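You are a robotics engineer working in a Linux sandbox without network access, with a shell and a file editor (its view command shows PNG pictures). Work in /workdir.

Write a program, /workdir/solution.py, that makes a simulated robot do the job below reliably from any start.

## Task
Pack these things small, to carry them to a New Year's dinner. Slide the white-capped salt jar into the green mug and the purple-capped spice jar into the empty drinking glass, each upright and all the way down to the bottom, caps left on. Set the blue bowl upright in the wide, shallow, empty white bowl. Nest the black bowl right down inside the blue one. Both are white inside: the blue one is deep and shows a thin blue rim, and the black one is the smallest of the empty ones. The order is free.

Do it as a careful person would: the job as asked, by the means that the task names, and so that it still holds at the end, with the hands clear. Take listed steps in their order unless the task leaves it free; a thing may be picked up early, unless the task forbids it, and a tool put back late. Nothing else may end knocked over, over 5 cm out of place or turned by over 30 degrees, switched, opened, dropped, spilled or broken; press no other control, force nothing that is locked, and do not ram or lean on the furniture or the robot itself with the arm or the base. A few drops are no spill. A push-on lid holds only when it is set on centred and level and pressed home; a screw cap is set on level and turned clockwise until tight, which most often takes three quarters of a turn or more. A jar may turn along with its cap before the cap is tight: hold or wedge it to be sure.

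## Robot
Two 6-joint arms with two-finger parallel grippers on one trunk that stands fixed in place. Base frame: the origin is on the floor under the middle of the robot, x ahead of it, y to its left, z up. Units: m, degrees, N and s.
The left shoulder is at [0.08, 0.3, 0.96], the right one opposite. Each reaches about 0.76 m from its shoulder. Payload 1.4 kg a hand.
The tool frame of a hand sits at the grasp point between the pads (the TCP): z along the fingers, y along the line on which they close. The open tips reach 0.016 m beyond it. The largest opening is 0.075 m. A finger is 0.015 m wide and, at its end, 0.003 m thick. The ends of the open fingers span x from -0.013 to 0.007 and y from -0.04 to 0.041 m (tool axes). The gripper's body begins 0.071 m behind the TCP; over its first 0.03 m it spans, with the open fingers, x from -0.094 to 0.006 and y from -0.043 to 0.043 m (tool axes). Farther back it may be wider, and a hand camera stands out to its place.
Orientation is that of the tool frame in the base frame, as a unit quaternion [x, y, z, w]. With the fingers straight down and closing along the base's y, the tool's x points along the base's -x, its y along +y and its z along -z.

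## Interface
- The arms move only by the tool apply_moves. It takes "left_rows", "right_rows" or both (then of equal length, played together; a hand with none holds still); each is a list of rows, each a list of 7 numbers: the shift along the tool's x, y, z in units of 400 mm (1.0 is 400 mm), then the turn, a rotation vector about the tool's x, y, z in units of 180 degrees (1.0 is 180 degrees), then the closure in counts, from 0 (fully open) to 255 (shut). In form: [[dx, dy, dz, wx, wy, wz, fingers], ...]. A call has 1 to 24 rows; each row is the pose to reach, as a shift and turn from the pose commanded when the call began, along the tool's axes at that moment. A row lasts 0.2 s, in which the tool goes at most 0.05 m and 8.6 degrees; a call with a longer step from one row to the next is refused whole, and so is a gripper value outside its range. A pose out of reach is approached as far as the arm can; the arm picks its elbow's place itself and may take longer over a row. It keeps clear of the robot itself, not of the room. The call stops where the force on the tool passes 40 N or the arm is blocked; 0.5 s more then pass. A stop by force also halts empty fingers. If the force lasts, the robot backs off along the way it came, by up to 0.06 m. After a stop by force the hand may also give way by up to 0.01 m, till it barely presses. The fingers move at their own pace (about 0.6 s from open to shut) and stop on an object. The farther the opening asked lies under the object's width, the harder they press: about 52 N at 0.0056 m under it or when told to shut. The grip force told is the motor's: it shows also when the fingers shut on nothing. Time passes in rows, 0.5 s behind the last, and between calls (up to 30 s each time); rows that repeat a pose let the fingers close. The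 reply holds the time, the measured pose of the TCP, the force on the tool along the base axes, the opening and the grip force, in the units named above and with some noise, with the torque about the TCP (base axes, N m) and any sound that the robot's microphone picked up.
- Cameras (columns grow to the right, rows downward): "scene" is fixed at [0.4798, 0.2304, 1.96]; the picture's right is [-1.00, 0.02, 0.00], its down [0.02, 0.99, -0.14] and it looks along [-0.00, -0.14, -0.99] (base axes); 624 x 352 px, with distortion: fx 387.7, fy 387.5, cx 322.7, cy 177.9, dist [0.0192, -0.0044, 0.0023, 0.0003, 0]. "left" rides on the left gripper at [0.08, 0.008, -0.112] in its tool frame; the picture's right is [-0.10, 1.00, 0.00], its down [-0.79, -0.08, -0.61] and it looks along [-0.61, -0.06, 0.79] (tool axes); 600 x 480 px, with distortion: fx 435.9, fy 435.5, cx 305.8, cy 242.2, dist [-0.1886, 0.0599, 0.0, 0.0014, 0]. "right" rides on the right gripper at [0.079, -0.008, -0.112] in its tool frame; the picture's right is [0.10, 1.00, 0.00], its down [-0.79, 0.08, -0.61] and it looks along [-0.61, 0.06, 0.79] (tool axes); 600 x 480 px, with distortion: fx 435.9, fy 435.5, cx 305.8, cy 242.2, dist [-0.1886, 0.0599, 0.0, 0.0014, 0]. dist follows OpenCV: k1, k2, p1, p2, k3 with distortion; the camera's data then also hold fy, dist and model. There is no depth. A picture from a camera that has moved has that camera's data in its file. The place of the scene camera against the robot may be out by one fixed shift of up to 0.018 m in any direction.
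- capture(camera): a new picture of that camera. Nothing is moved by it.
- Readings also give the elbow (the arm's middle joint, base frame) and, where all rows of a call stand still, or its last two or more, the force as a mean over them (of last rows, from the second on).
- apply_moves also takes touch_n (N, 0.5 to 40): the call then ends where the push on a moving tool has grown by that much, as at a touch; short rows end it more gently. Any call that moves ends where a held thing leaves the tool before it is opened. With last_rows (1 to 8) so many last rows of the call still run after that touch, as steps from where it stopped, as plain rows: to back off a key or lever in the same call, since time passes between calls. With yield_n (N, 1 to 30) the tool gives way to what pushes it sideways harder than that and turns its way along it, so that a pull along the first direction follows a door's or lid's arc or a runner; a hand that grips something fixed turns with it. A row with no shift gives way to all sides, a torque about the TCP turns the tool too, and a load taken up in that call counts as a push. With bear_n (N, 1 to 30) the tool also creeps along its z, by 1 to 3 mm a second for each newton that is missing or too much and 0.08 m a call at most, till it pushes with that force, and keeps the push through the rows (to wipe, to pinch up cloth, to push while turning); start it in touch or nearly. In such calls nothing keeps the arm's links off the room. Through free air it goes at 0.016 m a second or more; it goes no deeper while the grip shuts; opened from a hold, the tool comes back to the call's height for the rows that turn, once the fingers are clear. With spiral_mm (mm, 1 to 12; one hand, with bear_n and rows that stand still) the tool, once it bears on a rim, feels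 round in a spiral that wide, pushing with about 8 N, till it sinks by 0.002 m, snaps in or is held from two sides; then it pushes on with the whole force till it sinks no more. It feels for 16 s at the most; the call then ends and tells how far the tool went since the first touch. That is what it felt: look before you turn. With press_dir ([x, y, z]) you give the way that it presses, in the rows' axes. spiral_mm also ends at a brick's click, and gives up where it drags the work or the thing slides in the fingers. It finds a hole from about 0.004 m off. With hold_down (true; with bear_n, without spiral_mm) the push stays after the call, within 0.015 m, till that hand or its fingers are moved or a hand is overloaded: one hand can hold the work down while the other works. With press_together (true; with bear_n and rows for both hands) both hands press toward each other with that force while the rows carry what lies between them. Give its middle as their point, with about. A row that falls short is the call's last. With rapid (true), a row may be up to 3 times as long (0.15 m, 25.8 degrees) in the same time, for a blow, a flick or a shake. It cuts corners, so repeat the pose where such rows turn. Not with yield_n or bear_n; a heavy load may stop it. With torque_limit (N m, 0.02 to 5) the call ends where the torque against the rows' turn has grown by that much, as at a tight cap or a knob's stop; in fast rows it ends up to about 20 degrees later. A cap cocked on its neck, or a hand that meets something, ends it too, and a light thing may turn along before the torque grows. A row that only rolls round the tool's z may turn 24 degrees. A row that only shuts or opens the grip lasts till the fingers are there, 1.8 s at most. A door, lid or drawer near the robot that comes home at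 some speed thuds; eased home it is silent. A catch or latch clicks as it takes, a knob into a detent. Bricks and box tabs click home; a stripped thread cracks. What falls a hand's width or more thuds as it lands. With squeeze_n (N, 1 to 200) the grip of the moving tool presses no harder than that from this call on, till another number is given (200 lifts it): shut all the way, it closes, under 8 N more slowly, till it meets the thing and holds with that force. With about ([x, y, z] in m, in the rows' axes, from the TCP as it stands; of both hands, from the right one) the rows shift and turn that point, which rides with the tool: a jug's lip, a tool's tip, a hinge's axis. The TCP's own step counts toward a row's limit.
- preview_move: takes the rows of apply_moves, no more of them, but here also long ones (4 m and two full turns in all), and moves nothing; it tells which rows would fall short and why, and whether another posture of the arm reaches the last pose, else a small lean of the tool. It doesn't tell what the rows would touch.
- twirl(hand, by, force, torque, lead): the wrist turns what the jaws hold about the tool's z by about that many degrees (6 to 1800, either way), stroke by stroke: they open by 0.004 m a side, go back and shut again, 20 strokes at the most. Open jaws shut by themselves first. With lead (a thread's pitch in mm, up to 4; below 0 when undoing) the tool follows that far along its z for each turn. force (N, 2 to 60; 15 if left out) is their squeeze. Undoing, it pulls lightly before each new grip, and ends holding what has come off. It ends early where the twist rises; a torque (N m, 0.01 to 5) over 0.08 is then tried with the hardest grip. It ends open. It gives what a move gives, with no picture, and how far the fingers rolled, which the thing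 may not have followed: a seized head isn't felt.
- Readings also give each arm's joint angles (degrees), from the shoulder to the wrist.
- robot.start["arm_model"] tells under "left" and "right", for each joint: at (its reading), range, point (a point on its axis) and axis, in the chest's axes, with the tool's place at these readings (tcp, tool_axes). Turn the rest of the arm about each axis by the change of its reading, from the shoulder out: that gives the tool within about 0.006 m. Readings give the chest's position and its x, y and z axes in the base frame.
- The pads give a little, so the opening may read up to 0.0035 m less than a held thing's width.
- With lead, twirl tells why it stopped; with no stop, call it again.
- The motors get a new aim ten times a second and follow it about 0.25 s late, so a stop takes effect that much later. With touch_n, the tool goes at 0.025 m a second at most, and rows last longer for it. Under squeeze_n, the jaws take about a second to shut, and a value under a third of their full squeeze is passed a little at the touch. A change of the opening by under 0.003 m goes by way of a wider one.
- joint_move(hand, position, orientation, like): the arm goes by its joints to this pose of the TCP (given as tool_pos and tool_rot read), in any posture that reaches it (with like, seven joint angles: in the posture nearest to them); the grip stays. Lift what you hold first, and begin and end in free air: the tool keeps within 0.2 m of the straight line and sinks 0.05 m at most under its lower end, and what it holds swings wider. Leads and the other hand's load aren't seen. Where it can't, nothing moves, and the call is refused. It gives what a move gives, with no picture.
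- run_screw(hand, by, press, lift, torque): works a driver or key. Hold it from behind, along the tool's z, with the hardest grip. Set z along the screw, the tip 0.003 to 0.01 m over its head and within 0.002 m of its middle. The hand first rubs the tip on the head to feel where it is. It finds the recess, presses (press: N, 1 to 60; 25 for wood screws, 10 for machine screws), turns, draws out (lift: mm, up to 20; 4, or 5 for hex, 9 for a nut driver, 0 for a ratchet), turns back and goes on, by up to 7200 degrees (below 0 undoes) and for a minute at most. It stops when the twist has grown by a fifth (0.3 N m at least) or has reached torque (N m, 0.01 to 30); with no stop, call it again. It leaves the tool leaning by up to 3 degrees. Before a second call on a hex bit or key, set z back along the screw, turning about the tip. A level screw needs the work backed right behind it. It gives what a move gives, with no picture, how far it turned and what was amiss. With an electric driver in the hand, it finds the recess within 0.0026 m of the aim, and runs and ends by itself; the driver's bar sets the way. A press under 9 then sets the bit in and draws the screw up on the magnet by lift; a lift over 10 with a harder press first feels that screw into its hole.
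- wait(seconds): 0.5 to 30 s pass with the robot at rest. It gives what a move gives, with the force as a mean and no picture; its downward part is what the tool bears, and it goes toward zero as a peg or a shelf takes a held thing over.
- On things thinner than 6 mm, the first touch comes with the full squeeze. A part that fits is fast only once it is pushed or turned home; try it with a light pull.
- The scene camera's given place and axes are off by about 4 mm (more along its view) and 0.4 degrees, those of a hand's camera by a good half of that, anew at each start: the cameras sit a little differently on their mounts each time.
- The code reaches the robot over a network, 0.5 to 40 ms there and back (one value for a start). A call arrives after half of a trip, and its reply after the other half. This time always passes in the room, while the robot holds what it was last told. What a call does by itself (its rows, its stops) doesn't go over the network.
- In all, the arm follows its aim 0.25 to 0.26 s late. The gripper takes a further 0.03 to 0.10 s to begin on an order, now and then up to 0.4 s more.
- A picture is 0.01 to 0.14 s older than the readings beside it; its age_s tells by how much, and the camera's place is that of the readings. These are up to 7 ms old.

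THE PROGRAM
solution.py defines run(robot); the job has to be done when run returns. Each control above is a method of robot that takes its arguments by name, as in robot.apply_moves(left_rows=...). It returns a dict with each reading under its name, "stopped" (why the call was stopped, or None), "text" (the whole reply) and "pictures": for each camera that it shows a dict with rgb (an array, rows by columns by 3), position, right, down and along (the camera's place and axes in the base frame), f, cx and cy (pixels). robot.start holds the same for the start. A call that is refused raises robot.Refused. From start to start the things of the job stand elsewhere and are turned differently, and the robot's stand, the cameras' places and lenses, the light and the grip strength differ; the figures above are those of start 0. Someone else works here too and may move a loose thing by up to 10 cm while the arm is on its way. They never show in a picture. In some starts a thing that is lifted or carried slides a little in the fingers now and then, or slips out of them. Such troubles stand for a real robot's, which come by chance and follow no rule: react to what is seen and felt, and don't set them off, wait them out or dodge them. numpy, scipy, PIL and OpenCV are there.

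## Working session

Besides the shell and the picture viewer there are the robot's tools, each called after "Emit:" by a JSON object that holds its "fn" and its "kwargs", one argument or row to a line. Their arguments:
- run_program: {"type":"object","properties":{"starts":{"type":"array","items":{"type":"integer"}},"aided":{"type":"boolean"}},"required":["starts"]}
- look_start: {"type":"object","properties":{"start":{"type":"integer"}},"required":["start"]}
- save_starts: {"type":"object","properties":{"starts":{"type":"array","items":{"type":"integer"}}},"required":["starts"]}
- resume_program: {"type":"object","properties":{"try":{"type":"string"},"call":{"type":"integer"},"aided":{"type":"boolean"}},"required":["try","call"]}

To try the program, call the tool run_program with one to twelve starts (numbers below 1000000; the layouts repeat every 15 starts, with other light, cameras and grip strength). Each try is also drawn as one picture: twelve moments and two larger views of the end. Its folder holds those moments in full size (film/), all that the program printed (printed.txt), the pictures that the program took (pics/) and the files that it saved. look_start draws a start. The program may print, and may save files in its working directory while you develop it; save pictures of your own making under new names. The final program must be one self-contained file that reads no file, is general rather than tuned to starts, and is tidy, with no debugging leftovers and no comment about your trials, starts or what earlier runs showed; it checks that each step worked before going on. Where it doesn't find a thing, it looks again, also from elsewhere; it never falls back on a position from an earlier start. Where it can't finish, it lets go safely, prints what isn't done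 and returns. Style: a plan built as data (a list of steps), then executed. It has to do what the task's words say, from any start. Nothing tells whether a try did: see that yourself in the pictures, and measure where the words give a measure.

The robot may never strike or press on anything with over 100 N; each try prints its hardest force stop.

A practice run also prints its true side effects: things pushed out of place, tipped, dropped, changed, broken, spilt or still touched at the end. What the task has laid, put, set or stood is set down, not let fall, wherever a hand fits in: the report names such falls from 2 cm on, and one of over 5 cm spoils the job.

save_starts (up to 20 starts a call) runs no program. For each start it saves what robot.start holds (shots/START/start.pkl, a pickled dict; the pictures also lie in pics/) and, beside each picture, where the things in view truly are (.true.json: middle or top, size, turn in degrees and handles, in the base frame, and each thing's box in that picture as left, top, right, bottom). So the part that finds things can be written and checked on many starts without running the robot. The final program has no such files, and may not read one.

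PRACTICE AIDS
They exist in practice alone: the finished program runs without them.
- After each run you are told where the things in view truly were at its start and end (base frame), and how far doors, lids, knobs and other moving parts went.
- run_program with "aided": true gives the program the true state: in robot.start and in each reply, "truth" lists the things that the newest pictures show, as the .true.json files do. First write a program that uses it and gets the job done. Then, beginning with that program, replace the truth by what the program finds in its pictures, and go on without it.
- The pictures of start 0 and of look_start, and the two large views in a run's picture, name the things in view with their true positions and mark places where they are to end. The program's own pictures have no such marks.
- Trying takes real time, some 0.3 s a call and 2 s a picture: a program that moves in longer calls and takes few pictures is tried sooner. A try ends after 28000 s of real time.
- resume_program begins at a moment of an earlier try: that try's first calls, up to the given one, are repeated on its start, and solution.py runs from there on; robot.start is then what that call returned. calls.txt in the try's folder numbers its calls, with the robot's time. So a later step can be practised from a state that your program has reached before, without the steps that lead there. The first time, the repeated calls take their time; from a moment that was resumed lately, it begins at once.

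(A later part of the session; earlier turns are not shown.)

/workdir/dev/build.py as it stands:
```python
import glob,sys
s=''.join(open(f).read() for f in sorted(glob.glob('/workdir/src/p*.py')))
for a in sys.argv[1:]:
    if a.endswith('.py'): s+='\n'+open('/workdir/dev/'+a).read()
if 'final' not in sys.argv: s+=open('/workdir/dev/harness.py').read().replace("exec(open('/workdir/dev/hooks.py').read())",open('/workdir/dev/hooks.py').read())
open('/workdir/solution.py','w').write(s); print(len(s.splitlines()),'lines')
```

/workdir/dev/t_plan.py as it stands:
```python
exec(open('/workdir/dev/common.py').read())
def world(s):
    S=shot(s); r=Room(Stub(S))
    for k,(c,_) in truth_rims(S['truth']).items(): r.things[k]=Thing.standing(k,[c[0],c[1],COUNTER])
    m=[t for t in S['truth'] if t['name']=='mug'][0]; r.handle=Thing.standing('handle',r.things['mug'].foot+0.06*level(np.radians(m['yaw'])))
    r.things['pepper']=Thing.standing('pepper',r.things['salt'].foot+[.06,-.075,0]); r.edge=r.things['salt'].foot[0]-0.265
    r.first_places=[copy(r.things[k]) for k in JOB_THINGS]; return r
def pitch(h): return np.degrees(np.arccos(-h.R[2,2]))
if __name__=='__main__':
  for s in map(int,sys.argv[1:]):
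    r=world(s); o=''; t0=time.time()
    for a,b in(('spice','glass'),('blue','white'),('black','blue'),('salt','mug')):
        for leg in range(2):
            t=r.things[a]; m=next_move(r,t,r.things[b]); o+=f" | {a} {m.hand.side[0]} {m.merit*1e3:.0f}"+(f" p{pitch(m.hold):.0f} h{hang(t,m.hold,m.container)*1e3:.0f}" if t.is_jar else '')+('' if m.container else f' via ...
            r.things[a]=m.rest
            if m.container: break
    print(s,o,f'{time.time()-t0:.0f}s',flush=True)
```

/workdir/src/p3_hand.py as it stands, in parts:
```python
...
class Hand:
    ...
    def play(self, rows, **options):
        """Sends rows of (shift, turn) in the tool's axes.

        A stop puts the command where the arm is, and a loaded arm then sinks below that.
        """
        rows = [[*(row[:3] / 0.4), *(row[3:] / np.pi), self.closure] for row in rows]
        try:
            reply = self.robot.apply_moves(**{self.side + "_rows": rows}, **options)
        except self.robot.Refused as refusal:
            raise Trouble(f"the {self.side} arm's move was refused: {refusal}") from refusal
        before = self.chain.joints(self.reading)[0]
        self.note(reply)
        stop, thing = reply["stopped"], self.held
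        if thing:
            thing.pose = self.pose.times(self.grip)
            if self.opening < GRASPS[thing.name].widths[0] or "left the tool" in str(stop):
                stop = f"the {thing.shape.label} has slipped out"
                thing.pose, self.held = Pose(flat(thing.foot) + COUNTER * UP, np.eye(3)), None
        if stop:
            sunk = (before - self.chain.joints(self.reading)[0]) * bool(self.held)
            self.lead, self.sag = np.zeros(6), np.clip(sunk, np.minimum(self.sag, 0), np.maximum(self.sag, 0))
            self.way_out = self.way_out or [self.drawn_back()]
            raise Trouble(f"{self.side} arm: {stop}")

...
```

```bash
cd /workdir; awk '/MOVE/{f=1} f' runs/055_start229/debug.txt | grep -v "^       [a-z]\{3\}[0-9]" | grep -v "miss" | cut -c1-200 | head -60
```

```text
MOVE blue ('right', 'merit', 25, 'pitch', 31, 'white', array([0.51, 0.04, 0.92]), array([0., 0., 1.]))
opening 0.0143 sag [ 0.   -1.56 -1.98 -6.71  1.25  0.67]
LOOK   hand [-0.5 -0.4 -0.6] grip [ -7.8 -51.3  29. ] [26.5 -1.4 -0.9] score 0.65 white[ 1.1 -5.5  1.6] blue[-0.3 -8.4  2.4]tilt18.9/18
== put_aside 
== place 
    route foot z [13. 20. 29. 40. 40. 40. 44. 52. 61.] tilt [19. 14.  7.  0.  0.  0.  0.  0.  0.]
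    route foot z [13. 20. 29. 40. 40. 40. 44. 52. 61.] tilt [19. 14.  7.  0.  0.  0.  0.  0.  0.]
  #53 r n4 t187 d[  3.3   -3.05 -13.39] p[ 431.6 -188.5 1033.4] F[4.3, 0.1, 0.2] w14.3 g43.9   
  #54 r n4 t188 d[  6.32  -7.15 -12.3 ] p[ 413.2 -185.6 1023.2] F[5.5, -0.1, -1.6] w14.3 g44.5   
  #55 r n4 t190 d[ 14.11  17.54 -34.14] p[ 385.2 -180.4 1042.6] F[1.2, -1.4, -8.8] w14.3 g43.8   
  #56 r n5 t191 d[-0.18 27.04 -3.44] p[ 397.8 -177.9 1066.1] F[3.4, 0.8, -3.9] w14.4 g44.6   
  #57 r n3 t192 d[-2.88  2.44  1.37] p[ 400.7 -179.8 1069.2] F[-0.3, 2.5, -3.6] w14.4 g45.0   
    settled [ 0.1  0.7 -0.8] [-0.2 -0.2 -0.1] sag [ -0.2  -2.   -1.4 -15.3   0.7   1.5]
LOOK   hand [-0.7  0.7 -2.6] grip [ 8.5 -4.5 -0.8] [2.2 0.7 1.2] score 0.62 white[ 1.1 -5.6  1.7] blue[-0.6 -4.5  3.6]tilt3.2/3
  #60 r n4 t194 d[-7.53  2.03 -3.6 ] p[ 403.1 -186.4 1074.9] F[3.2, 1.7, -2.1] w14.6 g45.5   
  #61 r n3 t196 d[-0.95 -8.91  4.3 ] p[ 403.5 -188.  1070.4] F[0.2, 0.7, -3.2] w14.7 g45.6   
    settled [-0.6  1.3  0. ] [-0.2  0.7 -0.1] sag [ -0.3  -1.8  -0.7 -15.4   1.1   1.6]
LOOK   hand [-0.7  1.  -0. ] grip [  2.3 -60.2 -26. ] [33.3  0.5  0.5] score 0.59 white[ 1.  -5.6  1.8] blue[ 0.4 -5.6  2.4]tilt32.5/32
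== TROUBLE the blue bowl has swung down in the fingers
LOOK   hand [-0.6  0.4 -0.2] grip [0. 0. 0.] [ 0. -0.  0.] score 0.58 white[ 1.  -5.5  1.9] blue[-0.1 -5.2  3.3]tilt32.5/32
== put_aside 
== place 
== roll_down 
    route foot z [26. 26. 34. 34. 34. 34. 34. 34. 34. 35.] tilt [32. 32. 32. 32. 32. 32. 32. 32. 32. 32.]
    route foot z [26. 26. 34. 34. 34. 34. 34. 34. 34. 35.] tilt [32. 32. 32. 32. 32. 32. 32. 32. 32. 32.]
  #66 r n4 t199 d[-2.17 16.06 22.58] p[ 426.5 -183.5 1069.9] F[-4.5, -1.6, -6.0] w14.7 g45.8   
  #67 r n4 t200 d[-2.03  7.37 30.59] p[ 457.1 -176.8 1069. ] F[-3.8, -1.8, -6.5] w14.7 g46.1   
  #68 r n4 t202 d[ 1.69 19.29 -6.23] p[ 460.8 -175.7 1085.2] F[-1.6, -1.4, -7.6] w14.7 g46.3   
    settled [-2.2 -0.2 -1.8] [-0.   0.5  0.1] sag [ -0.2  -2.1  -3.2 -12.7   1.    1.6]
  #69 r n15 t205 d[ -1.22 -84.64 -18.85] p[ 431.1 -183.1 1051.2] F[3.5, 1.4, -1.2] w14.7 g45.9   
  #70 r n15 t209 d[  0.57 -91.7  -28.93] p[ 387.7 -194.6 1008. ] F[-1.0, 1.9, 4.0] w14.7 g46.2   
  #71 r n5 t210 d[  0.77  -2.9  -14.12] p[ 374.6 -198.2 1003. ] F[3.7, 2.2, -0.3] w14.8 g46.4   
== let_go 
  #72 r n2 t212 d[0. 0. 0.] p[ 374.7 -197.8 1002.6] F[0.2, 0.0, 0.6] w39.8 g0.0   
  #73 r n5 t213 d[ -0.2    2.38 -28.05] p[ 345.4 -206.1 1001.3] F[2.9, 2.9, 0.9] w39.8 g0.1   
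  #74 r n3 t214 d[0.75 5.17 3.58] p[ 348.2 -204.5 1002.3] F[-0.3, -1.6, 2.2] w39.8 g0.1   
    settled [ 3.3 -0.1  3.8] [ 0.7 -0.4 -0.3] sag [  1.5  11.4  -0.1 -17.9  -1.9   2.2]
  #75 r n2 t216 d[0. 0. 0.] p[ 347.9 -204.7 1001.7] F[-0.5, -0.9, 1.5] w74.7 g0.0   
  #76 r n2 t217 d[0. 0. 0.] p[ 347.8 -204.7 1001.7] F[0.2, -1.5, 1.3] w74.7 g0.1   
  #77 r n15 t220 d[-289.78  146.57 -165.94] p[ 299.6 -525.6 1162.5] F[0.3, 1.8, -5.8] w74.7 g0.0   
  #78 r n2 t221 d[0. 0. 0.] p[ 299.4 -525.7 1162.5] F[-0.6, 2.0, -3.1] w74.7 g0.0   
LOOK  UNSEEN {'blue'} white[ 1.1 -5.5  2. ] blue[19.2  1.   0.5]
== seek blue
  #81 r n12 t224 d[ 172.    277.25 -108.26] p[ 362.2 -201.5 1084.3] F[-0.3, -0.8, -0.4] w74.7 g0.0   
  #82 r n2 t225 d[0. 0. 0.] p[ 362.2 -201.4 1084.2] F[1.3, -1.0, 1.1] w74.7 g0.0   
LOOK  UNSEEN {'blue'} hand [ 0.6 -1.5  1.9] white[ 0.7 -5.4  1.6] blue[19.2  1.   0.5]
EXAMINED blue[-2.1 -3.2 -1.4]
   foot blue  (array([ 481.7, -174.3,  912.1]), 'tilt', 0.3, 'in', None, ['62/94', '142/193'])
  #85 r n2 t231 d[0. 0. 0.] p[ 362.1 -201.3 1083.9] F[0.9, -0.4, 1.8] w74.7 g0.1   
  #86 r n11 t234 d[  72.36 -206.5  -221.15] p[ 230.6 -461.5 1181.8] F[0.8, 1.1, -2.9] w74.7 g0.0   
  #87 r n2 t234 d[0. 0. 0.] p[ 230.7 -461.5 1181.8] F[1.2, 1.0, -1.1] w74.7 g0.0   
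MOVE blue ('right', 'merit', 25, 'pitch', 31, 'white', array([0.5 , 0.04, 0.92]), array([0., 0., 1.]))
== pick 
  #88 r n10 t237 d[ 84.87 231.04  53.99] p[ 377.5 -294.3 1076.1] F[-1.0, -1.4, 0.0] w74.7 g0.1   
LOOK   hand [-0.1  0.2  0.9] white[ 1.  -5.6  1.7] blue[ 0.6 -5.8 -0.3]
  #91 r n5 t239 d[101.03  36.    43.95] p[ 399.6 -186.5 1039.9] F[-0.4, -1.1, 2.6] w74.7 g0.2   
  #92 r n3 t240 d[-1.67 10.84 -4.46] p[ 405.9 -185.4 1045. ] F[-2.2, -1.5, -2.6] w74.7 g0.0   
  #93 r n3 t242 d[-3.63  4.43 -7.08] p[ 408.8 -188.3 1050.4] F[-1.3, -0.3, -3.7] w74.7 g0.0   
    settled [-2.1  0.8 -0.6] [-0.   0.2  0.4] sag [-0.3 -1.5 -0.7 -4.4  0.6  0.5]
LOOK   hand [ 0.9 -0.1 -1.4] white[ 1.  -5.6  1.8] blue[ 0.4 -5.3  0.5]
```

```bash
cd /workdir; python3 dev/build.py final; cp solution.py dev/final_v8.py; cp -r src dev/src_bak12; awk 'length>120' solution.py; grep -n -i -E "debug|truth|open\(|dbg" solution.py; python3 -m pyflakes solution.py 2>&1 | head; diff dev/final_v7.py solution.py
```

```text
2187 lines
python3.13: No module named pyflakes
863a864,865
> # How far a bowl that slides wedges the fingers apart, at the least.
> PRYING = 0.002
928a931,932
>         # The opening beyond which a held bowl must have slid, and whether it has done so.
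>         self.widest, self.is_losing = FULL_OPENING, False
1069c1073
<         start, widest = aims.at(0), self.opening + 0.002 if feeling else np.inf
---
>         start = aims.at(0)
1081c1085,1086
<             if self.opening > widest:
---
>             if feeling and self.opening > self.widest:
>                 self.widest, self.is_losing = self.opening + PRYING, True
1133a1139,1141
> # The gap that is enough for a thing to go back to a place of its own.
> SNUG = 0.006
> 
1157c1165,1166
<         self.first_places = []
---
>         # The things as they have stood on the counter.
>         self.stands = []
1244c1253,1254
<         self.first_places = [copy(thing) for thing in things]
---
>         for thing in things:
>             self.note_stand(thing)
1338c1348
<             tries.append((thing.pose.turned_about(tool.p, turn(DANGLE * hinge)), 3))
---
>             tries += [(thing.pose.turned_about(tool.p, turn(share * DANGLE * hinge)), 3) for share in (0.5, 1)]
1400a1411,1416
>     def note_stand(self, thing):
>         """Remembers where a thing stands on the counter, if that is a new place for it."""
>         known = [stand.foot for stand in self.stands if stand.name == thing.name]
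>         if all(np.linalg.norm(foot - thing.foot) > 0.015 for foot in known):
>             self.stands.append(copy(thing))
> 
1403,1409c1419,1425
<         spots = []
<         for place in self.first_places:
<             spots += [place.foot] * (place.name == thing.name)
<             for ahead in np.arange(self.edge + thing.shape.outline[0][0] + 0.025, place.foot[0] + 0.06, 0.045):
<                 row = np.array([[ahead, place.foot[1] + aside, COUNTER] for aside in (-0.045, 0.0, 0.045)])
<                 spots += list(row[np.linalg.norm(row - place.foot, axis=1) < place.radius + 0.01])
<         return [spot for spot in spots if self.is_free(Thing.standing(thing.name, spot))]
---
>         own, spots = [stand.foot for stand in self.stands if stand.name == thing.name], []
>         for stand in self.stands:
>             for ahead in np.arange(self.edge + thing.shape.outline[0][0] + 0.025, stand.foot[0] + 0.06, 0.045):
>                 row = np.array([[ahead, stand.foot[1] + aside, COUNTER] for aside in (-0.045, 0.0, 0.045)])
>                 spots += list(row[np.linalg.norm(row - stand.foot, axis=1) < stand.radius + 0.01])
>         return ([spot for spot in own if self.is_free(Thing.standing(thing.name, spot), SNUG)]
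>                 + [spot for spot in spots if self.is_free(Thing.standing(thing.name, spot))])
1940a1957,1958
>     if not (container or thing.has_fallen):
>         room.note_stand(thing)
1941a1960
>     hand.widest, hand.is_losing = hand.opening + PRYING, False
1989c2008
<         elif not room.is_free(rest):
---
>         elif not room.is_free(rest, SNUG):
2005,2006c2024,2031
<     """Sets the held thing down on the free spot that the hand reaches best."""
<     rests = [Thing.standing(hand.held.name, spot) for spot in room.free_spots(hand.held)]
---
>     """Sets the held thing down on a free spot nearby that the hand reaches well."""
>     thing = hand.held
> 
>     def worth(rest):
>         merit = way_down(room, hand, hand.grip.inverse(), rest).merit
>         return min(merit, 2 * ENOUGH) - 0.03 * np.linalg.norm(rest.foot - thing.foot)
> 
>     rests = [Thing.standing(thing.name, spot) for spot in room.free_spots(thing)]
2008c2033,2041
<         place(room, hand, max(rests, key=lambda rest: way_down(room, hand, hand.grip.inverse(), rest).merit), None)
---
>         place(room, hand, max(rests, key=worth), None)
> 
> 
> def deliver(room, hand, rest, container):
>     """Brings the held thing to its goal; one that is sliding goes aside, unless it is nearly there."""
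>     if hand.is_losing and np.linalg.norm(flat(hand.held.foot - rest.foot)) > 0.08:
>         put_aside(room, hand)
>     else:
>         place(room, hand, rest, container)
2027,2028c2060,2061
<     to_goal = partial(place, rest=move.rest, container=move.container)
<     for action in [to_goal] * 3 + [put_aside] * 2 + [give_up]:
---
>     warily, anyhow = (partial(action, rest=move.rest, container=move.container) for action in (deliver, place))
>     for action in [warily] * 3 + [put_aside, anyhow, put_aside, give_up]:
```

Emit:
{"fn": "run_program", "kwargs": {
  "starts": [237,238,239,240,241,242,243,244]
}}

```text
start 237: the program ran to its end; ended at 458 s after 332 calls; force stops 0; side effects: none; picture: runs/056_start237/film.png
truly, at the start (base frame, m): coarse salt jar middle [0.665, -0.29, 0.954], turned -90.0 degrees; mug middle [0.734, -0.062, 0.961], turned -144.0 degrees; garlic powder jar middle [0.688, 0.072, 0.957], turned 67.0 degrees; tumbler middle [0.632, 0.199, 0.96], turned 101.0 degrees; noodle bowl middle [0.499, -0.318, 0.956], turned 12.0 degrees; pasta bowl middle [0.505, -0.065, 0.936], turned 8.0 degrees; cereal bowl middle [0.478, 0.209, 0.948], turned -88.0 degrees; top drawer middle [0.628, -0.349, 0.784], slid to 0.0 (shut 0.0, open 0.475); coarse salt cap middle [0.665, -0.29, 0.989], turned -90.0 degrees; second drawer middle [0.628, -0.349, 0.639], slid to 0.0 (shut 0.0, open 0.475); pan cupboard door middle [0.429, 0.141, 0.513], turned to 0.0 degrees (shut 0.0, open 108.0); black pepper jar middle [0.725, -0.365, 0.957], turned -70.0 degrees; oven mode dial middle [0.367, -0.73, 0.812], turned to 0.0 degrees (shut 0.0, open 270.0); black pepper cap middle [0.725, -0.365, 0.995], turned -70.0 degrees
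truly, at the end (base frame, m): coarse salt jar middle [0.755, -0.049, 0.961], turned -50.0 degrees; mug middle [0.735, -0.062, 0.961], turned -145.0 degrees; garlic powder jar middle [0.637, 0.196, 0.969], turned 14.0 degrees; tumbler middle [0.633, 0.201, 0.96], turned 99.0 degrees; noodle bowl middle [0.508, -0.066, 0.963], turned 44.0 degrees; pasta bowl middle [0.505, -0.065, 0.936], turned 8.0 degrees; cereal bowl middle [0.508, -0.066, 0.972], turned -117.0 degrees
truly, parts that move: top drawer slides from 0 (shut) to 475 (open) mm: 0 at the start, 0 to 0 on the way, 0 at the end; second drawer slides from 0 (shut) to 475 (open) mm: 0 at the start, 0 to 0 on the way, 0 at the end; pan cupboard door turns from 0 (shut) to 108 (open) degrees: 0 at the start, 0 to 0 on the way, 0 at the end; oven mode dial turns from 0 (shut) to 270 (open) degrees: 0 at the start, 0 to 0 on the way, 0 at the end; rear left burner knob turns from 0 (shut) to 150 (open) degrees: 0 at the start, 0 to 0 on the way, 0 at the end; pepper mill crank turns from 0 (shut) to 360 (open) degrees: 0 at the start, 0 to 0 on the way, 0 at the end; kitchen scale tare button slides from 0 (shut) to 2 (open) mm: -0 at the start, -0 to -0 on the way, -0 at the end; front left burner knob turns from 0 (shut) to 150 (open) degrees: 0 at the start, 0 to 0 on the way, 0 at the end

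start 238: the program ran to its end; ended at 395 s after 288 calls; force stops 0; side effects: none; picture: runs/056_start238/film.png
truly, at the start (base frame, m): coarse salt jar middle [0.665, -0.19, 0.954], turned -90.0 degrees; mug middle [0.746, -0.08, 0.961], turned 79.0 degrees; garlic powder jar middle [0.704, 0.123, 0.957], turned 81.0 degrees; tumbler middle [0.647, 0.286, 0.96], turned 163.0 degrees; noodle bowl middle [0.487, -0.228, 0.956], turned 82.0 degrees; pasta bowl middle [0.53, 0.06, 0.936], turned -90.0 degrees; cereal bowl middle [0.491, 0.342, 0.948], turned 105.0 degrees; top drawer middle [0.628, -0.249, 0.784], slid to 0.0 (shut 0.0, open 0.475); coarse salt cap middle [0.665, -0.19, 0.989], turned -90.0 degrees; pan cupboard door middle [0.429, 0.241, 0.513], turned to 0.0 degrees (shut 0.0, open 108.0); second drawer middle [0.628, -0.249, 0.639], slid to 0.0 (shut 0.0, open 0.475); black pepper jar middle [0.725, -0.265, 0.957], turned -70.0 degrees; black pepper cap middle [0.725, -0.265, 0.995], turned -70.0 degrees
truly, at the end (base frame, m): coarse salt jar middle [0.75, -0.098, 0.961], turned -84.0 degrees; mug middle [0.748, -0.08, 0.961], turned 79.0 degrees; garlic powder jar middle [0.644, 0.287, 0.969], turned 140.0 degrees; tumbler middle [0.647, 0.286, 0.96], turned 163.0 degrees; noodle bowl middle [0.523, 0.058, 0.963], turned 101.0 degrees; pasta bowl middle [0.53, 0.06, 0.936], turned -90.0 degrees; cereal bowl middle [0.524, 0.057, 0.973], turned 67.0 degrees
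truly, parts that move: top drawer slides from 0 (shut) to 475 (open) mm: 0 at the start, 0 to 0 on the way, 0 at the end; pan cupboard door turns from 0 (shut) to 108 (open) degrees: 0 at the start, 0 to 0 on the way, 0 at the end; second drawer slides from 0 (shut) to 475 (open) mm: 0 at the start, 0 to 0 on the way, 0 at the end; oven mode dial turns from 0 (shut) to 270 (open) degrees: 0 at the start, 0 to 0 on the way, 0 at the end; pepper mill crank turns from 0 (shut) to 360 (open) degrees: 0 at the start, 0 to 0 on the way, 0 at the end; rear left burner knob turns from 0 (shut) to 150 (open) degrees: 0 at the start, 0 to 0 on the way, 0 at the end; kitchen scale tare button slides from 0 (shut) to 2 (open) mm: -0 at the start, -0 to -0 on the way, -0 at the end; front left burner knob turns from 0 (shut) to 150 (open) degrees: 0 at the start, 0 to 0 on the way, 0 at the end
the blue bowl has moved

start 239: the program ran to its end; ended at 475 s after 321 calls; force stops 0; side effects: none; picture: runs/056_start239/film.png
truly, at the start (base frame, m): coarse salt jar middle [0.715, -0.24, 0.954], turned -90.0 degrees; mug middle [0.779, -0.088, 0.961], turned 159.0 degrees; tumbler middle [0.685, 0.19, 0.96], turned -153.0 degrees; noodle bowl middle [0.541, -0.241, 0.956], turned 76.0 degrees; pasta bowl middle [0.58, 0.01, 0.936], turned -90.0 degrees; cereal bowl middle [0.536, 0.362, 0.948], turned -73.0 degrees; top drawer middle [0.678, -0.299, 0.784], slid to 0.0 (shut 0.0, open 0.475); oven mode dial middle [0.417, -0.68, 0.812], turned to 0.0 degrees (shut 0.0, open 270.0); pan cupboard door middle [0.479, 0.191, 0.513], turned to 0.0 degrees (shut 0.0, open 108.0); coarse salt cap middle [0.715, -0.24, 0.989], turned -90.0 degrees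; second drawer middle [0.678, -0.299, 0.639], slid to 0.0 (shut 0.0, open 0.475)
truly, at the end (base frame, m): coarse salt jar middle [0.791, -0.093, 0.961], turned -80.0 degrees; mug middle [0.779, -0.088, 0.961], turned 159.0 degrees; garlic powder jar middle [0.758, 0.042, 0.957], turned 146.0 degrees; tumbler middle [0.685, 0.19, 0.96], turned -153.0 degrees; noodle bowl middle [0.555, 0.074, 0.963], turned 101.0 degrees; pasta bowl middle [0.556, 0.074, 0.936], turned -91.0 degrees; cereal bowl middle [0.556, 0.073, 0.973], turned -109.0 degrees
truly, parts that move: top drawer slides from 0 (shut) to 475 (open) mm: 0 at the start, 0 to 0 on the way, 0 at the end; oven mode dial turns from 0 (shut) to 270 (open) degrees: 0 at the start, 0 to 0 on the way, 0 at the end; pan cupboard door turns from 0 (shut) to 108 (open) degrees: 0 at the start, 0 to 0 on the way, 0 at the end; second drawer slides from 0 (shut) to 475 (open) mm: 0 at the start, 0 to 0 on the way, 0 at the end; pepper mill crank turns from 0 (shut) to 360 (open) degrees: 0 at the start, 0 to 0 on the way, 0 at the end; rear left burner knob turns from 0 (shut) to 150 (open) degrees: 0 at the start, 0 to 0 on the way, 0 at the end; front left burner knob turns from 0 (shut) to 150 (open) degrees: 0 at the start, 0 to 0 on the way, 0 at the end; dial turns from 0 (shut) to 355 (open) degrees: 0 at the start, 0 to 0 on the way, 0 at the end
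Not done: the spice jar isn't seen in the drinking glass.

start 240: the program ran to its end; ended at 493 s after 339 calls; force stops 0; side effects: none; picture: runs/056_start240/film.png
truly, at the start (base frame, m): coarse salt jar middle [0.665, -0.14, 0.954], turned -90.0 degrees; mug middle [0.7, 0.095, 0.961], turned -161.0 degrees; garlic powder jar middle [0.665, 0.231, 0.957], turned -162.0 degrees; tumbler middle [0.645, 0.337, 0.96], turned -78.0 degrees; noodle bowl middle [0.505, -0.168, 0.956], turned -72.0 degrees; pasta bowl middle [0.489, 0.086, 0.936], turned -180.0 degrees; cereal bowl middle [0.487, 0.357, 0.948], turned -95.0 degrees; top drawer middle [0.628, -0.199, 0.784], slid to 0.0 (shut 0.0, open 0.475); garlic powder cap middle [0.665, 0.231, 0.995], turned -162.0 degrees; pan cupboard door middle [0.429, 0.291, 0.513], turned to 0.0 degrees (shut 0.0, open 108.0); teaspoon middle [0.545, -0.591, 0.921], turned -90.0 degrees; coarse salt cap middle [0.665, -0.14, 0.989], turned -90.0 degrees; second drawer middle [0.628, -0.199, 0.639], slid to 0.0 (shut 0.0, open 0.475); black pepper jar middle [0.725, -0.215, 0.957], turned -70.0 degrees; rear left burner knob middle [0.719, -0.443, 0.925], turned to 0.0 degrees (shut 0.0, open 150.0); black pepper cap middle [0.725, -0.215, 0.995], turned -70.0 degrees
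truly, at the end (base frame, m): mug middle [0.712, 0.097, 0.961], turned -166.0 degrees; garlic powder jar middle [0.647, 0.337, 0.969], turned -138.0 degrees; tumbler middle [0.646, 0.337, 0.96], turned -78.0 degrees; noodle bowl middle [0.493, 0.085, 0.963], turned -43.0 degrees; pasta bowl middle [0.489, 0.086, 0.936], turned -180.0 degrees; cereal bowl middle [0.494, 0.084, 0.973], turned -137.0 degrees; teaspoon middle [0.545, -0.591, 0.921], turned -90.0 degrees
truly, parts that move: top drawer slides from 0 (shut) to 475 (open) mm: 0 at the start, 0 to 0 on the way, 0 at the end; pan cupboard door turns from 0 (shut) to 108 (open) degrees: 0 at the start, 0 to 0 on the way, 0 at the end; second drawer slides from 0 (shut) to 475 (open) mm: 0 at the start, 0 to 0 on the way, 0 at the end; rear left burner knob turns from 0 (shut) to 150 (open) degrees: 0 at the start, 0 to 0 on the way, 0 at the end; oven mode dial turns from 0 (shut) to 270 (open) degrees: 0 at the start, 0 to 0 on the way, 0 at the end; pepper mill crank turns from 0 (shut) to 360 (open) degrees: 0 at the start, 0 to 0 on the way, 0 at the end; kitchen scale tare button slides from 0 (shut) to 2 (open) mm: -0 at the start, -0 to -0 on the way, -0 at the end; front left burner knob turns from 0 (shut) to 150 (open) degrees: 0 at the start, 0 to 0 on the way, 0 at the end
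the salt jar isn't at its place

start 241: the program ran to its end; ended at 443 s after 313 calls; force stops 0; side effects: none; picture: runs/056_start241/film.png
truly, at the start (base frame, m): coarse salt jar middle [0.665, -0.09, 0.954], turned -90.0 degrees; mug middle [0.733, 0.039, 0.961], turned 47.0 degrees; garlic powder jar middle [0.703, 0.242, 0.957], turned 118.0 degrees; tumbler middle [0.659, 0.507, 0.96], turned -89.0 degrees; noodle bowl middle [0.495, -0.076, 0.956], turned -84.0 degrees; pasta bowl middle [0.507, 0.168, 0.936], turned 85.0 degrees; cereal bowl middle [0.5, 0.472, 0.948], turned -140.0 degrees; top drawer middle [0.628, -0.149, 0.784], slid to 0.0 (shut 0.0, open 0.475); pan cupboard door middle [0.429, 0.341, 0.513], turned to 0.0 degrees (shut 0.0, open 108.0); garlic powder cap middle [0.703, 0.242, 0.995], turned 118.0 degrees; coarse salt cap middle [0.665, -0.09, 0.989], turned -90.0 degrees; second drawer middle [0.628, -0.149, 0.639], slid to 0.0 (shut 0.0, open 0.475); black pepper jar middle [0.725, -0.165, 0.957], turned -70.0 degrees
truly, at the end (base frame, m): coarse salt jar middle [0.73, 0.029, 0.961], turned -77.0 degrees; mug middle [0.735, 0.04, 0.961], turned 53.0 degrees; garlic powder jar middle [0.662, 0.51, 0.969], turned -145.0 degrees; tumbler middle [0.658, 0.507, 0.96], turned -90.0 degrees; noodle bowl middle [0.507, 0.169, 0.963], turned -57.0 degrees; pasta bowl middle [0.507, 0.168, 0.936], turned 85.0 degrees; cereal bowl middle [0.507, 0.167, 0.972], turned -178.0 degrees; teaspoon middle [0.545, -0.541, 0.921], turned -90.0 degrees; rice glass middle [0.54, -0.65, 0.96], turned -90.0 degrees
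truly, parts that move: top drawer slides from 0 (shut) to 475 (open) mm: 0 at the start, 0 to 0 on the way, 0 at the end; pan cupboard door turns from 0 (shut) to 108 (open) degrees: 0 at the start, 0 to 0 on the way, 0 at the end; second drawer slides from 0 (shut) to 475 (open) mm: 0 at the start, 0 to 0 on the way, 0 at the end; oven mode dial turns from 0 (shut) to 270 (open) degrees: 0 at the start, 0 to 0 on the way, 0 at the end; pepper mill crank turns from 0 (shut) to 360 (open) degrees: 0 at the start, 0 to 0 on the way, 0 at the end; rear left burner knob turns from 0 (shut) to 150 (open) degrees: 0 at the start, 0 to 0 on the way, 0 at the end; kitchen scale tare button slides from 0 (shut) to 2 (open) mm: -0 at the start, -0 to -0 on the way, -0 at the end; front left burner knob turns from 0 (shut) to 150 (open) degrees: 0 at the start, 0 to 0 on the way, 0 at the end

start 242: the program ran to its end; ended at 376 s after 281 calls; force stops 0; side effects: none; picture: runs/056_start242/film.png
truly, at the start (base frame, m): coarse salt jar middle [0.665, -0.29, 0.954], turned -90.0 degrees; mug middle [0.714, -0.156, 0.961], turned -159.0 degrees; garlic powder jar middle [0.704, 0.131, 0.957], turned -4.0 degrees; tumbler middle [0.635, 0.268, 0.96], turned -2.0 degrees; noodle bowl middle [0.52, -0.37, 0.956], turned 89.0 degrees; pasta bowl middle [0.497, -0.101, 0.936], turned -84.0 degrees; cereal bowl middle [0.469, 0.215, 0.948], turned 168.0 degrees; top drawer middle [0.628, -0.349, 0.784], slid to 0.0 (shut 0.0, open 0.475); coarse salt cap middle [0.665, -0.29, 0.989], turned -90.0 degrees; second drawer middle [0.628, -0.349, 0.639], slid to 0.0 (shut 0.0, open 0.475); pan cupboard door middle [0.429, 0.141, 0.513], turned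 to 0.0 degrees (shut 0.0, open 108.0); black pepper jar middle [0.725, -0.365, 0.957], turned -70.0 degrees; black pepper cap middle [0.725, -0.365, 0.995], turned -70.0 degrees; garlic powder cap middle [0.704, 0.131, 0.995], turned -4.0 degrees
truly, at the end (base frame, m): coarse salt jar middle [0.735, -0.149, 0.961], turned -63.0 degrees; mug middle [0.717, -0.155, 0.961], turned -160.0 degrees; garlic powder jar middle [0.636, 0.267, 0.969], turned -30.0 degrees; tumbler middle [0.635, 0.268, 0.96], turned -2.0 degrees; noodle bowl middle [0.501, -0.1, 0.963], turned 130.0 degrees; pasta bowl middle [0.497, -0.101, 0.936], turned -84.0 degrees; cereal bowl middle [0.501, -0.101, 0.973], turned 135.0 degrees
truly, parts that move: top drawer slides from 0 (shut) to 475 (open) mm: 0 at the start, 0 to 0 on the way, 0 at the end; second drawer slides from 0 (shut) to 475 (open) mm: 0 at the start, 0 to 0 on the way, 0 at the end; pan cupboard door turns from 0 (shut) to 108 (open) degrees: 0 at the start, 0 to 0 on the way, 0 at the end; rear left burner knob turns from 0 (shut) to 150 (open) degrees: 0 at the start, 0 to 0 on the way, 0 at the end; pepper mill crank turns from 0 (shut) to 360 (open) degrees: 0 at the start, 0 to 0 on the way, 0 at the end; kitchen scale tare button slides from 0 (shut) to 2 (open) mm: -0 at the start, -0 to -0 on the way, -0 at the end; oven mode dial turns from 0 (shut) to 270 (open) degrees: 0 at the start, 0 to 0 on the way, 0 at the end; front left burner knob turns from 0 (shut) to 150 (open) degrees: 0 at the start, 0 to 0 on the way, 0 at the end
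the blue bowl isn't at its place

start 243: the program ran to its end; ended at 445 s after 322 calls; force stops 0; side effects: none; picture: runs/056_start243/film.png
truly, at the start (base frame, m): coarse salt jar middle [0.665, -0.19, 0.954], turned -90.0 degrees; mug middle [0.73, -0.005, 0.961], turned -76.0 degrees; garlic powder jar middle [0.679, 0.193, 0.957], turned -59.0 degrees; tumbler middle [0.641, 0.331, 0.96], turned -35.0 degrees; noodle bowl middle [0.473, -0.288, 0.956], turned 177.0 degrees; pasta bowl middle [0.506, 0.062, 0.936], turned 99.0 degrees; cereal bowl middle [0.493, 0.305, 0.948], turned -178.0 degrees; oven mode dial middle [0.367, -0.63, 0.812], turned to 0.0 degrees (shut 0.0, open 270.0); top drawer middle [0.628, -0.249, 0.784], slid to 0.0 (shut 0.0, open 0.475); pan cupboard door middle [0.429, 0.241, 0.513], turned to 0.0 degrees (shut 0.0, open 108.0); garlic powder cap middle [0.679, 0.193, 0.995], turned -59.0 degrees; coarse salt cap middle [0.665, -0.19, 0.989], turned -90.0 degrees; second drawer middle [0.628, -0.249, 0.639], slid to 0.0 (shut 0.0, open 0.475)
truly, at the end (base frame, m): coarse salt jar middle [0.734, 0.009, 0.961], turned -71.0 degrees; mug middle [0.733, -0.005, 0.961], turned -75.0 degrees; garlic powder jar middle [0.641, 0.337, 0.969], turned -97.0 degrees; tumbler middle [0.641, 0.331, 0.96], turned -35.0 degrees; noodle bowl middle [0.505, 0.061, 0.963], turned -143.0 degrees; pasta bowl middle [0.506, 0.062, 0.936], turned 99.0 degrees; cereal bowl middle [0.506, 0.061, 0.971], turned 156.0 degrees; oven mode dial middle [0.367, -0.63, 0.812], turned to 0.0 degrees (shut 0.0, open 270.0)
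truly, parts that move: oven mode dial turns from 0 (shut) to 270 (open) degrees: 0 at the start, 0 to 0 on the way, 0 at the end; top drawer slides from 0 (shut) to 475 (open) mm: 0 at the start, 0 to 0 on the way, 0 at the end; pan cupboard door turns from 0 (shut) to 108 (open) degrees: 0 at the start, 0 to 0 on the way, 0 at the end; second drawer slides from 0 (shut) to 475 (open) mm: 0 at the start, 0 to 0 on the way, 0 at the end; rear left burner knob turns from 0 (shut) to 150 (open) degrees: 0 at the start, 0 to 0 on the way, 0 at the end; pepper mill crank turns from 0 (shut) to 360 (open) degrees: 0 at the start, 0 to 0 on the way, 0 at the end; kitchen scale tare button slides from 0 (shut) to 2 (open) mm: -0 at the start, -0 to -0 on the way, -0 at the end; front left burner knob turns from 0 (shut) to 150 (open) degrees: 0 at the start, 0 to 0 on the way, 0 at the end

start 244: the program ran to its end; ended at 364 s after 271 calls; force stops 0; side effects: none; picture: runs/056_start244/film.png
truly, at the start (base frame, m): coarse salt jar middle [0.665, -0.19, 0.954], turned -90.0 degrees; mug middle [0.74, -0.025, 0.961], turned 20.0 degrees; garlic powder jar middle [0.696, 0.172, 0.957], turned -131.0 degrees; tumbler middle [0.653, 0.272, 0.96], turned -8.0 degrees; noodle bowl middle [0.503, -0.21, 0.956], turned 89.0 degrees; pasta bowl middle [0.504, 0.05, 0.936], turned -85.0 degrees; cereal bowl middle [0.494, 0.395, 0.948], turned 61.0 degrees; top drawer middle [0.628, -0.249, 0.784], slid to 0.0 (shut 0.0, open 0.475); oven mode dial middle [0.367, -0.63, 0.812], turned to 0.0 degrees (shut 0.0, open 270.0); coarse salt cap middle [0.665, -0.19, 0.989], turned -90.0 degrees; pan cupboard door middle [0.429, 0.241, 0.513],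 turned to 0.0 degrees (shut 0.0, open 108.0); second drawer middle [0.628, -0.249, 0.639], slid to 0.0 (shut 0.0, open 0.475); black pepper jar middle [0.725, -0.265, 0.957], turned -70.0 degrees; garlic powder cap middle [0.696, 0.172, 0.995], turned -131.0 degrees; black pepper cap middle [0.725, -0.265, 0.995], turned -70.0 degrees; teaspoon middle [0.545, -0.641, 0.921], turned -90.0 degrees
truly, at the end (base frame, m): coarse salt jar middle [0.727, -0.029, 0.961], turned -71.0 degrees; mug middle [0.74, -0.025, 0.961], turned 20.0 degrees; garlic powder jar middle [0.657, 0.273, 0.969], turned -107.0 degrees; tumbler middle [0.653, 0.272, 0.96], turned -8.0 degrees; noodle bowl middle [0.502, 0.049, 0.963], turned 119.0 degrees; pasta bowl middle [0.504, 0.05, 0.936], turned -85.0 degrees; cereal bowl middle [0.502, 0.049, 0.973], turned 12.0 degrees; oven mode dial middle [0.367, -0.63, 0.812], turned to 0.0 degrees (shut 0.0, open 270.0)
truly, parts that move: top drawer slides from 0 (shut) to 475 (open) mm: 0 at the start, 0 to 0 on the way, 0 at the end; oven mode dial turns from 0 (shut) to 270 (open) degrees: 0 at the start, 0 to 0 on the way, 0 at the end; pan cupboard door turns from 0 (shut) to 108 (open) degrees: 0 at the start, 0 to 0 on the way, 0 at the end; second drawer slides from 0 (shut) to 475 (open) mm: 0 at the start, 0 to 0 on the way, 0 at the end; rear left burner knob turns from 0 (shut) to 150 (open) degrees: 0 at the start, 0 to 0 on the way, 0 at the end; pepper mill crank turns from 0 (shut) to 360 (open) degrees: 0 at the start, 0 to 0 on the way, 0 at the end; kitchen scale tare button slides from 0 (shut) to 2 (open) mm: -0 at the start, -0 to -0 on the way, -0 at the end; front left burner knob turns from 0 (shut) to 150 (open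) degrees: 0 at the start, 0 to 0 on the way, 0 at the end
```

```bash
cd /workdir; ls runs/056_start239/pics | grep png | tr '\n' ' ' | cut -c1-1500; echo; grep -l "garlic powder jar middle" /dev/null; ls runs | grep -E "start(14|29|44|59|74|89|104|119|134|149|194|209|224)$" | tr '\n' ' '; cat runs/050_start224/printed.txt
```

```text
000_left.png 000_right.png 000_scene.png 009_scene.png 013_left.png 017_left.png 020_left.png 024_left.png 028_left.png 031_left.png 039_right.png 043_right.png 047_right.png 050_right.png 054_right.png 058_right.png 063_scene.png 066_scene.png 067_right.png 069_scene.png 070_right.png 090_scene.png 093_scene.png 094_right.png 100_scene.png 101_right.png 103_scene.png 104_right.png 109_scene.png 110_right.png 112_scene.png 113_right.png 118_scene.png 119_right.png 125_scene.png 126_right.png 133_scene.png 134_right.png 149_scene.png 150_scene.png 153_scene.png 154_left.png 160_scene.png 161_left.png 163_scene.png 164_left.png 168_scene.png 169_left.png 171_scene.png 172_left.png 177_scene.png 178_left.png 184_scene.png 185_left.png 189_scene.png 190_left.png 206_scene.png 207_scene.png 210_scene.png 211_left.png 217_scene.png 218_right.png 221_scene.png 222_right.png 226_scene.png 227_right.png 229_scene.png 230_right.png 234_scene.png 235_right.png 237_scene.png 238_right.png 242_scene.png 243_right.png 258_scene.png 259_scene.png 262_scene.png 263_right.png 269_scene.png 270_right.png 274_scene.png 275_right.png 279_scene.png 280_right.png 284_scene.png 285_right.png 289_scene.png 290_right.png 292_scene.png 293_right.png 297_scene.png 298_right.png 316_scene.png 317_scene.png 320_scene.png 321_right.png 325_scene.png 328_scene.png 329_left.png 333_scene.png 336_scene.png 337_left.png 341_scene.png 344_scene.png 345_left.png 

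006_start14 016_start14 017_start14 017_start29 018_start44 021_start104 022_start119 022_start134 022_start149 035_start59 036_start194 044_start209 050_start224 
```

View /workdir/runs/056_start239/film.png

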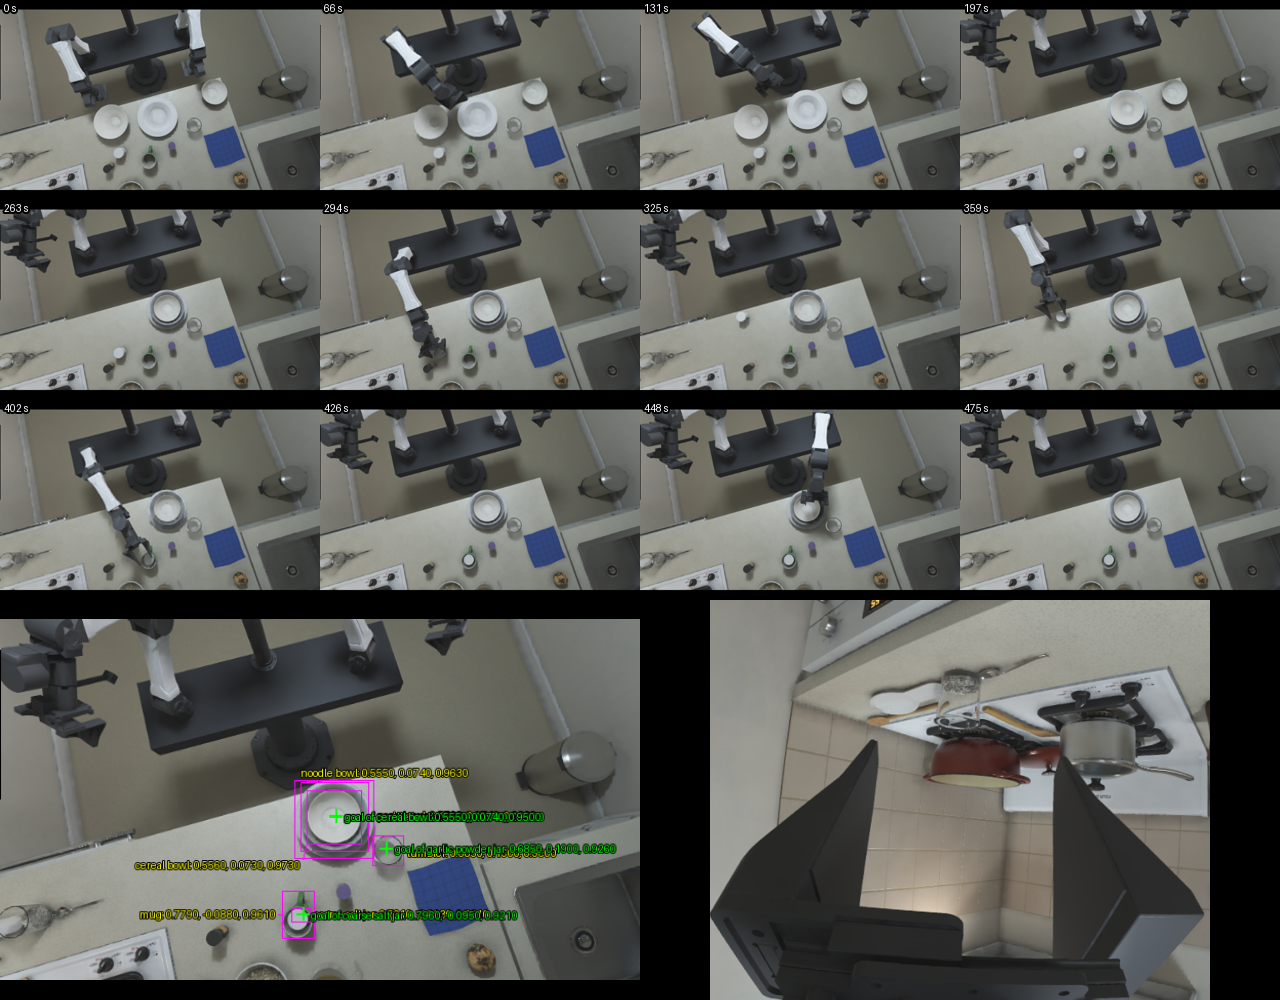

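View /workdir/runs/056_start240/film.png

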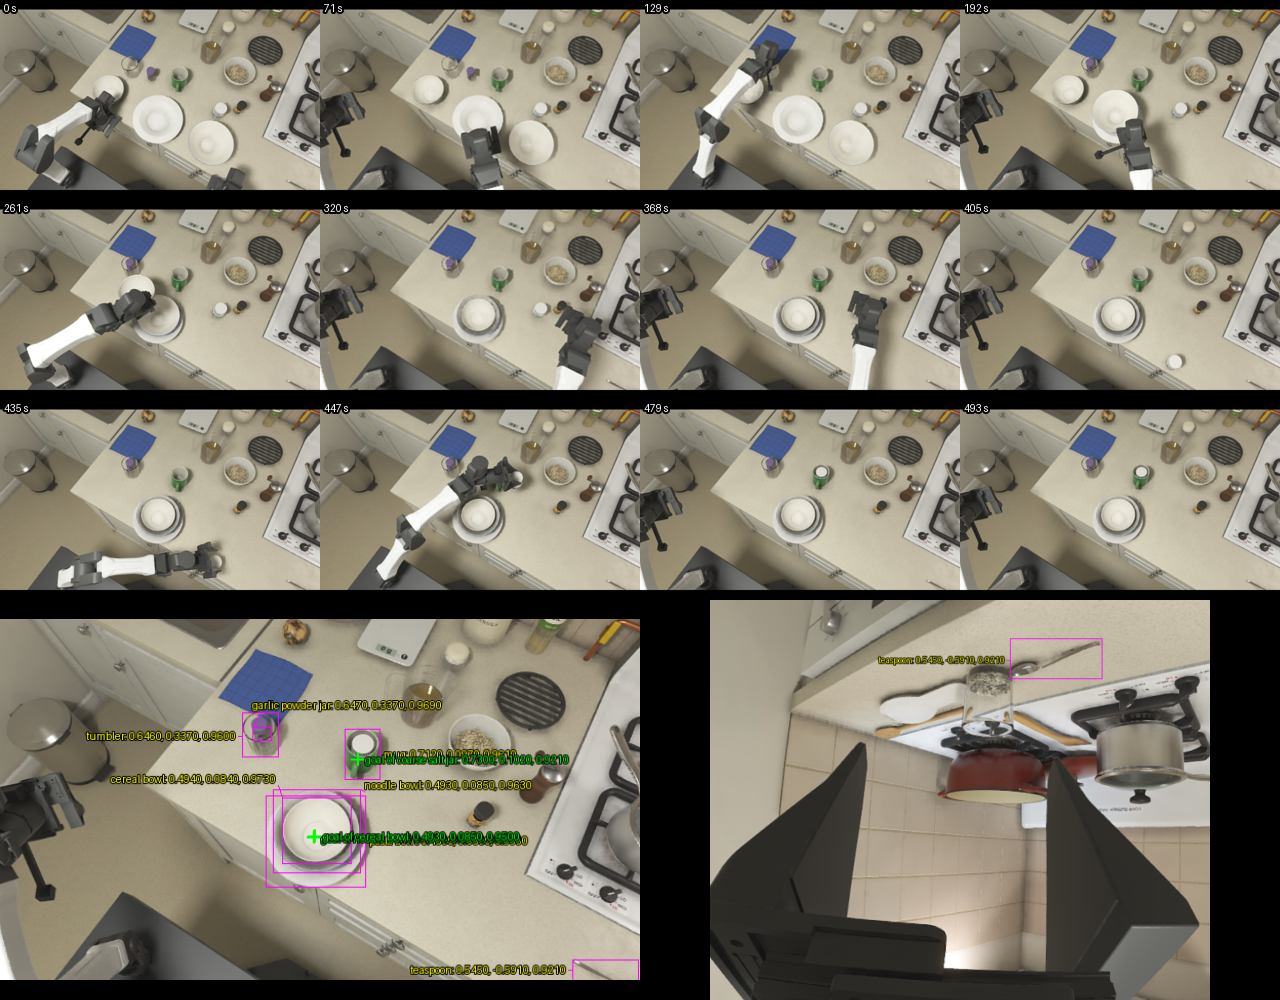

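```bash
cd /workdir; sed -n 50,82p runs/056_start239/calls.txt | tr '\n' ';' | sed 's/apply_moves/m/g; s/capture/C/g'; python3 - <<'E'
from PIL import Image, ImageDraw
d='runs/056_start239/pics/'
W=Image.new('RGB',(4*480,360+384))
for i,a in enumerate(['063_scene','066_scene','069_scene','090_scene']):
    s=Image.open(d+a+'.png').convert('RGB').crop((200,130,440,310)).resize((480,360)); W.paste(s,(i*480,0)); ImageDraw.Draw(W).text((i*480+5,5),a,fill='red')
for i,a in enumerate(['067_right','070_right','094_right']):
    W.paste(Image.open(d+a+'.png').convert('RGB').resize((480,384)),((i+1)*480,360))
W.save('/tmp/m.png')
E
cat dev/t_mc2.py | cut -c1-260
```

```text
50 76.8 s C;51 96.0 s m;52 96.0 s C;53 96.0 s C;54 97.9 s m;55 97.9 s C;56 98.0 s C;57 99.6 s m;58 101.4 s m;59 102.9 s m;60 104.5 s m;61 105.6 s m;62 106.8 s m;63 108.7 s m;64 110.4 s m;65 113.1 s m;66 114.2 s m;67 115.4 s m;68 116.5 s m;69 120.0 s m;70 125.0 s m;71 126.1 s m;72 126.1 s C;73 129.7 s m;74 130.6 s m;75 130.6 s C;76 130.7 s C;77 135.7 s m;78 139.3 s m;79 140.2 s m;80 143.2 s m;81 143.2 s C;82 143.3 s C;import os; os.environ['OMP_NUM_THREADS']=os.environ['OPENBLAS_NUM_THREADS']='1'
exec(open('/workdir/dev/t_plan.py').read().split("if __name__")[0])
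RANGE=dict(white=((.488,.53),(0,.1)),blue=((.47,.525),(-.29,-.175)),black=((.464,.5),(.275,.415)),glass=((.63,.66),(.24,.41)),spice=((.665,.71),(.09,.245)),mug=((.705,.75),(-.1,.05)))
def layout(seed,sx):
    g=np.random.default_rng(seed); r=Room(Stub(shot(0))); o=np.array([sx,g.choice([-.1,-.05,0,.05,.1]),0])
    r.things['salt']=Thing.standing('salt',o+[.665,-.19,COUNTER]); r.things['pepper']=Thing.standing('pepper',o+[.725,-.265,COUNTER]); r.edge=.4+sx
    for k,(X,Y) in RANGE.items():
        while True:
            t=Thing.standing(k,o+[g.uniform(*X),g.uniform(*Y),COUNTER])
            if k=='white' and g.random()<.33: t=Thing.standing(k,o+[.53,.06,COUNTER])
            if all(np.linalg.norm(t.foot-u.foot)>t.radius+u.radius+(.03 if k!='mug' else .045) for u in r.things.values()): break
        r.things[k]=t
    while True:
        r.handle=Thing.standing('handle',r.things['mug'].foot+.06*level(g.uniform(0,6.3)))
        if all(np.linalg.norm(r.handle.foot-u.foot)>.03+u.radius for k,u in r.things.items() if k!='mug'): break
    r.first_places=[copy(r.things[k]) for k in JOB_THINGS]
    for h in r.hands: h.reading=parking(h)
    return r,o
def solve(r):
    done=set(); log=[]
    for step in PLAN*2:
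        if step in done or (step.after and step.after not in done): continue
        for _ in range(4):
            t,c=r.things[step.thing],r.things[step.container]; m=next_move(r,t,c)
            if m.merit>=TIGHT:
                t.pose=m.rest.pose; log.append(f'{step.thing[:3]}-{m.hand.side[0]}{m.merit*1e3:.0f}')
                if m.container: done.add(step); break
            elif g:=helpful_pull(r,t,c):
                w=r.things['white']; w.pose=w.pose.shifted(-r.leeway*unit(flat(g[1][:,2]))); r.leeway=0; log.append('pull')
            else: log.append(f'{step.thing[:3]}-X{m.merit*1e3:.0f}'); break
    return len(done)==4,log
if __name__=='__main__':
    sx=float(sys.argv[1])
    for seed in range(int(sys.argv[2]),int(sys.argv[3])):
        r,o=layout(seed,sx); t0=time.time(); far=lambda k:min(np.linalg.norm((r.things[k].foot-h.chain.base)[:2]) for h in r.hands)
        head=f"{seed} y{o[1]:+.2f} mug {far('mug'):.3f} spice {far('spice'):.3f}"; ok,log=solve(r)
        print('ok  ' if ok else 'FAIL',head,' '.join(log),f'{time.time()-t0:.0f}s',flush=True)
```

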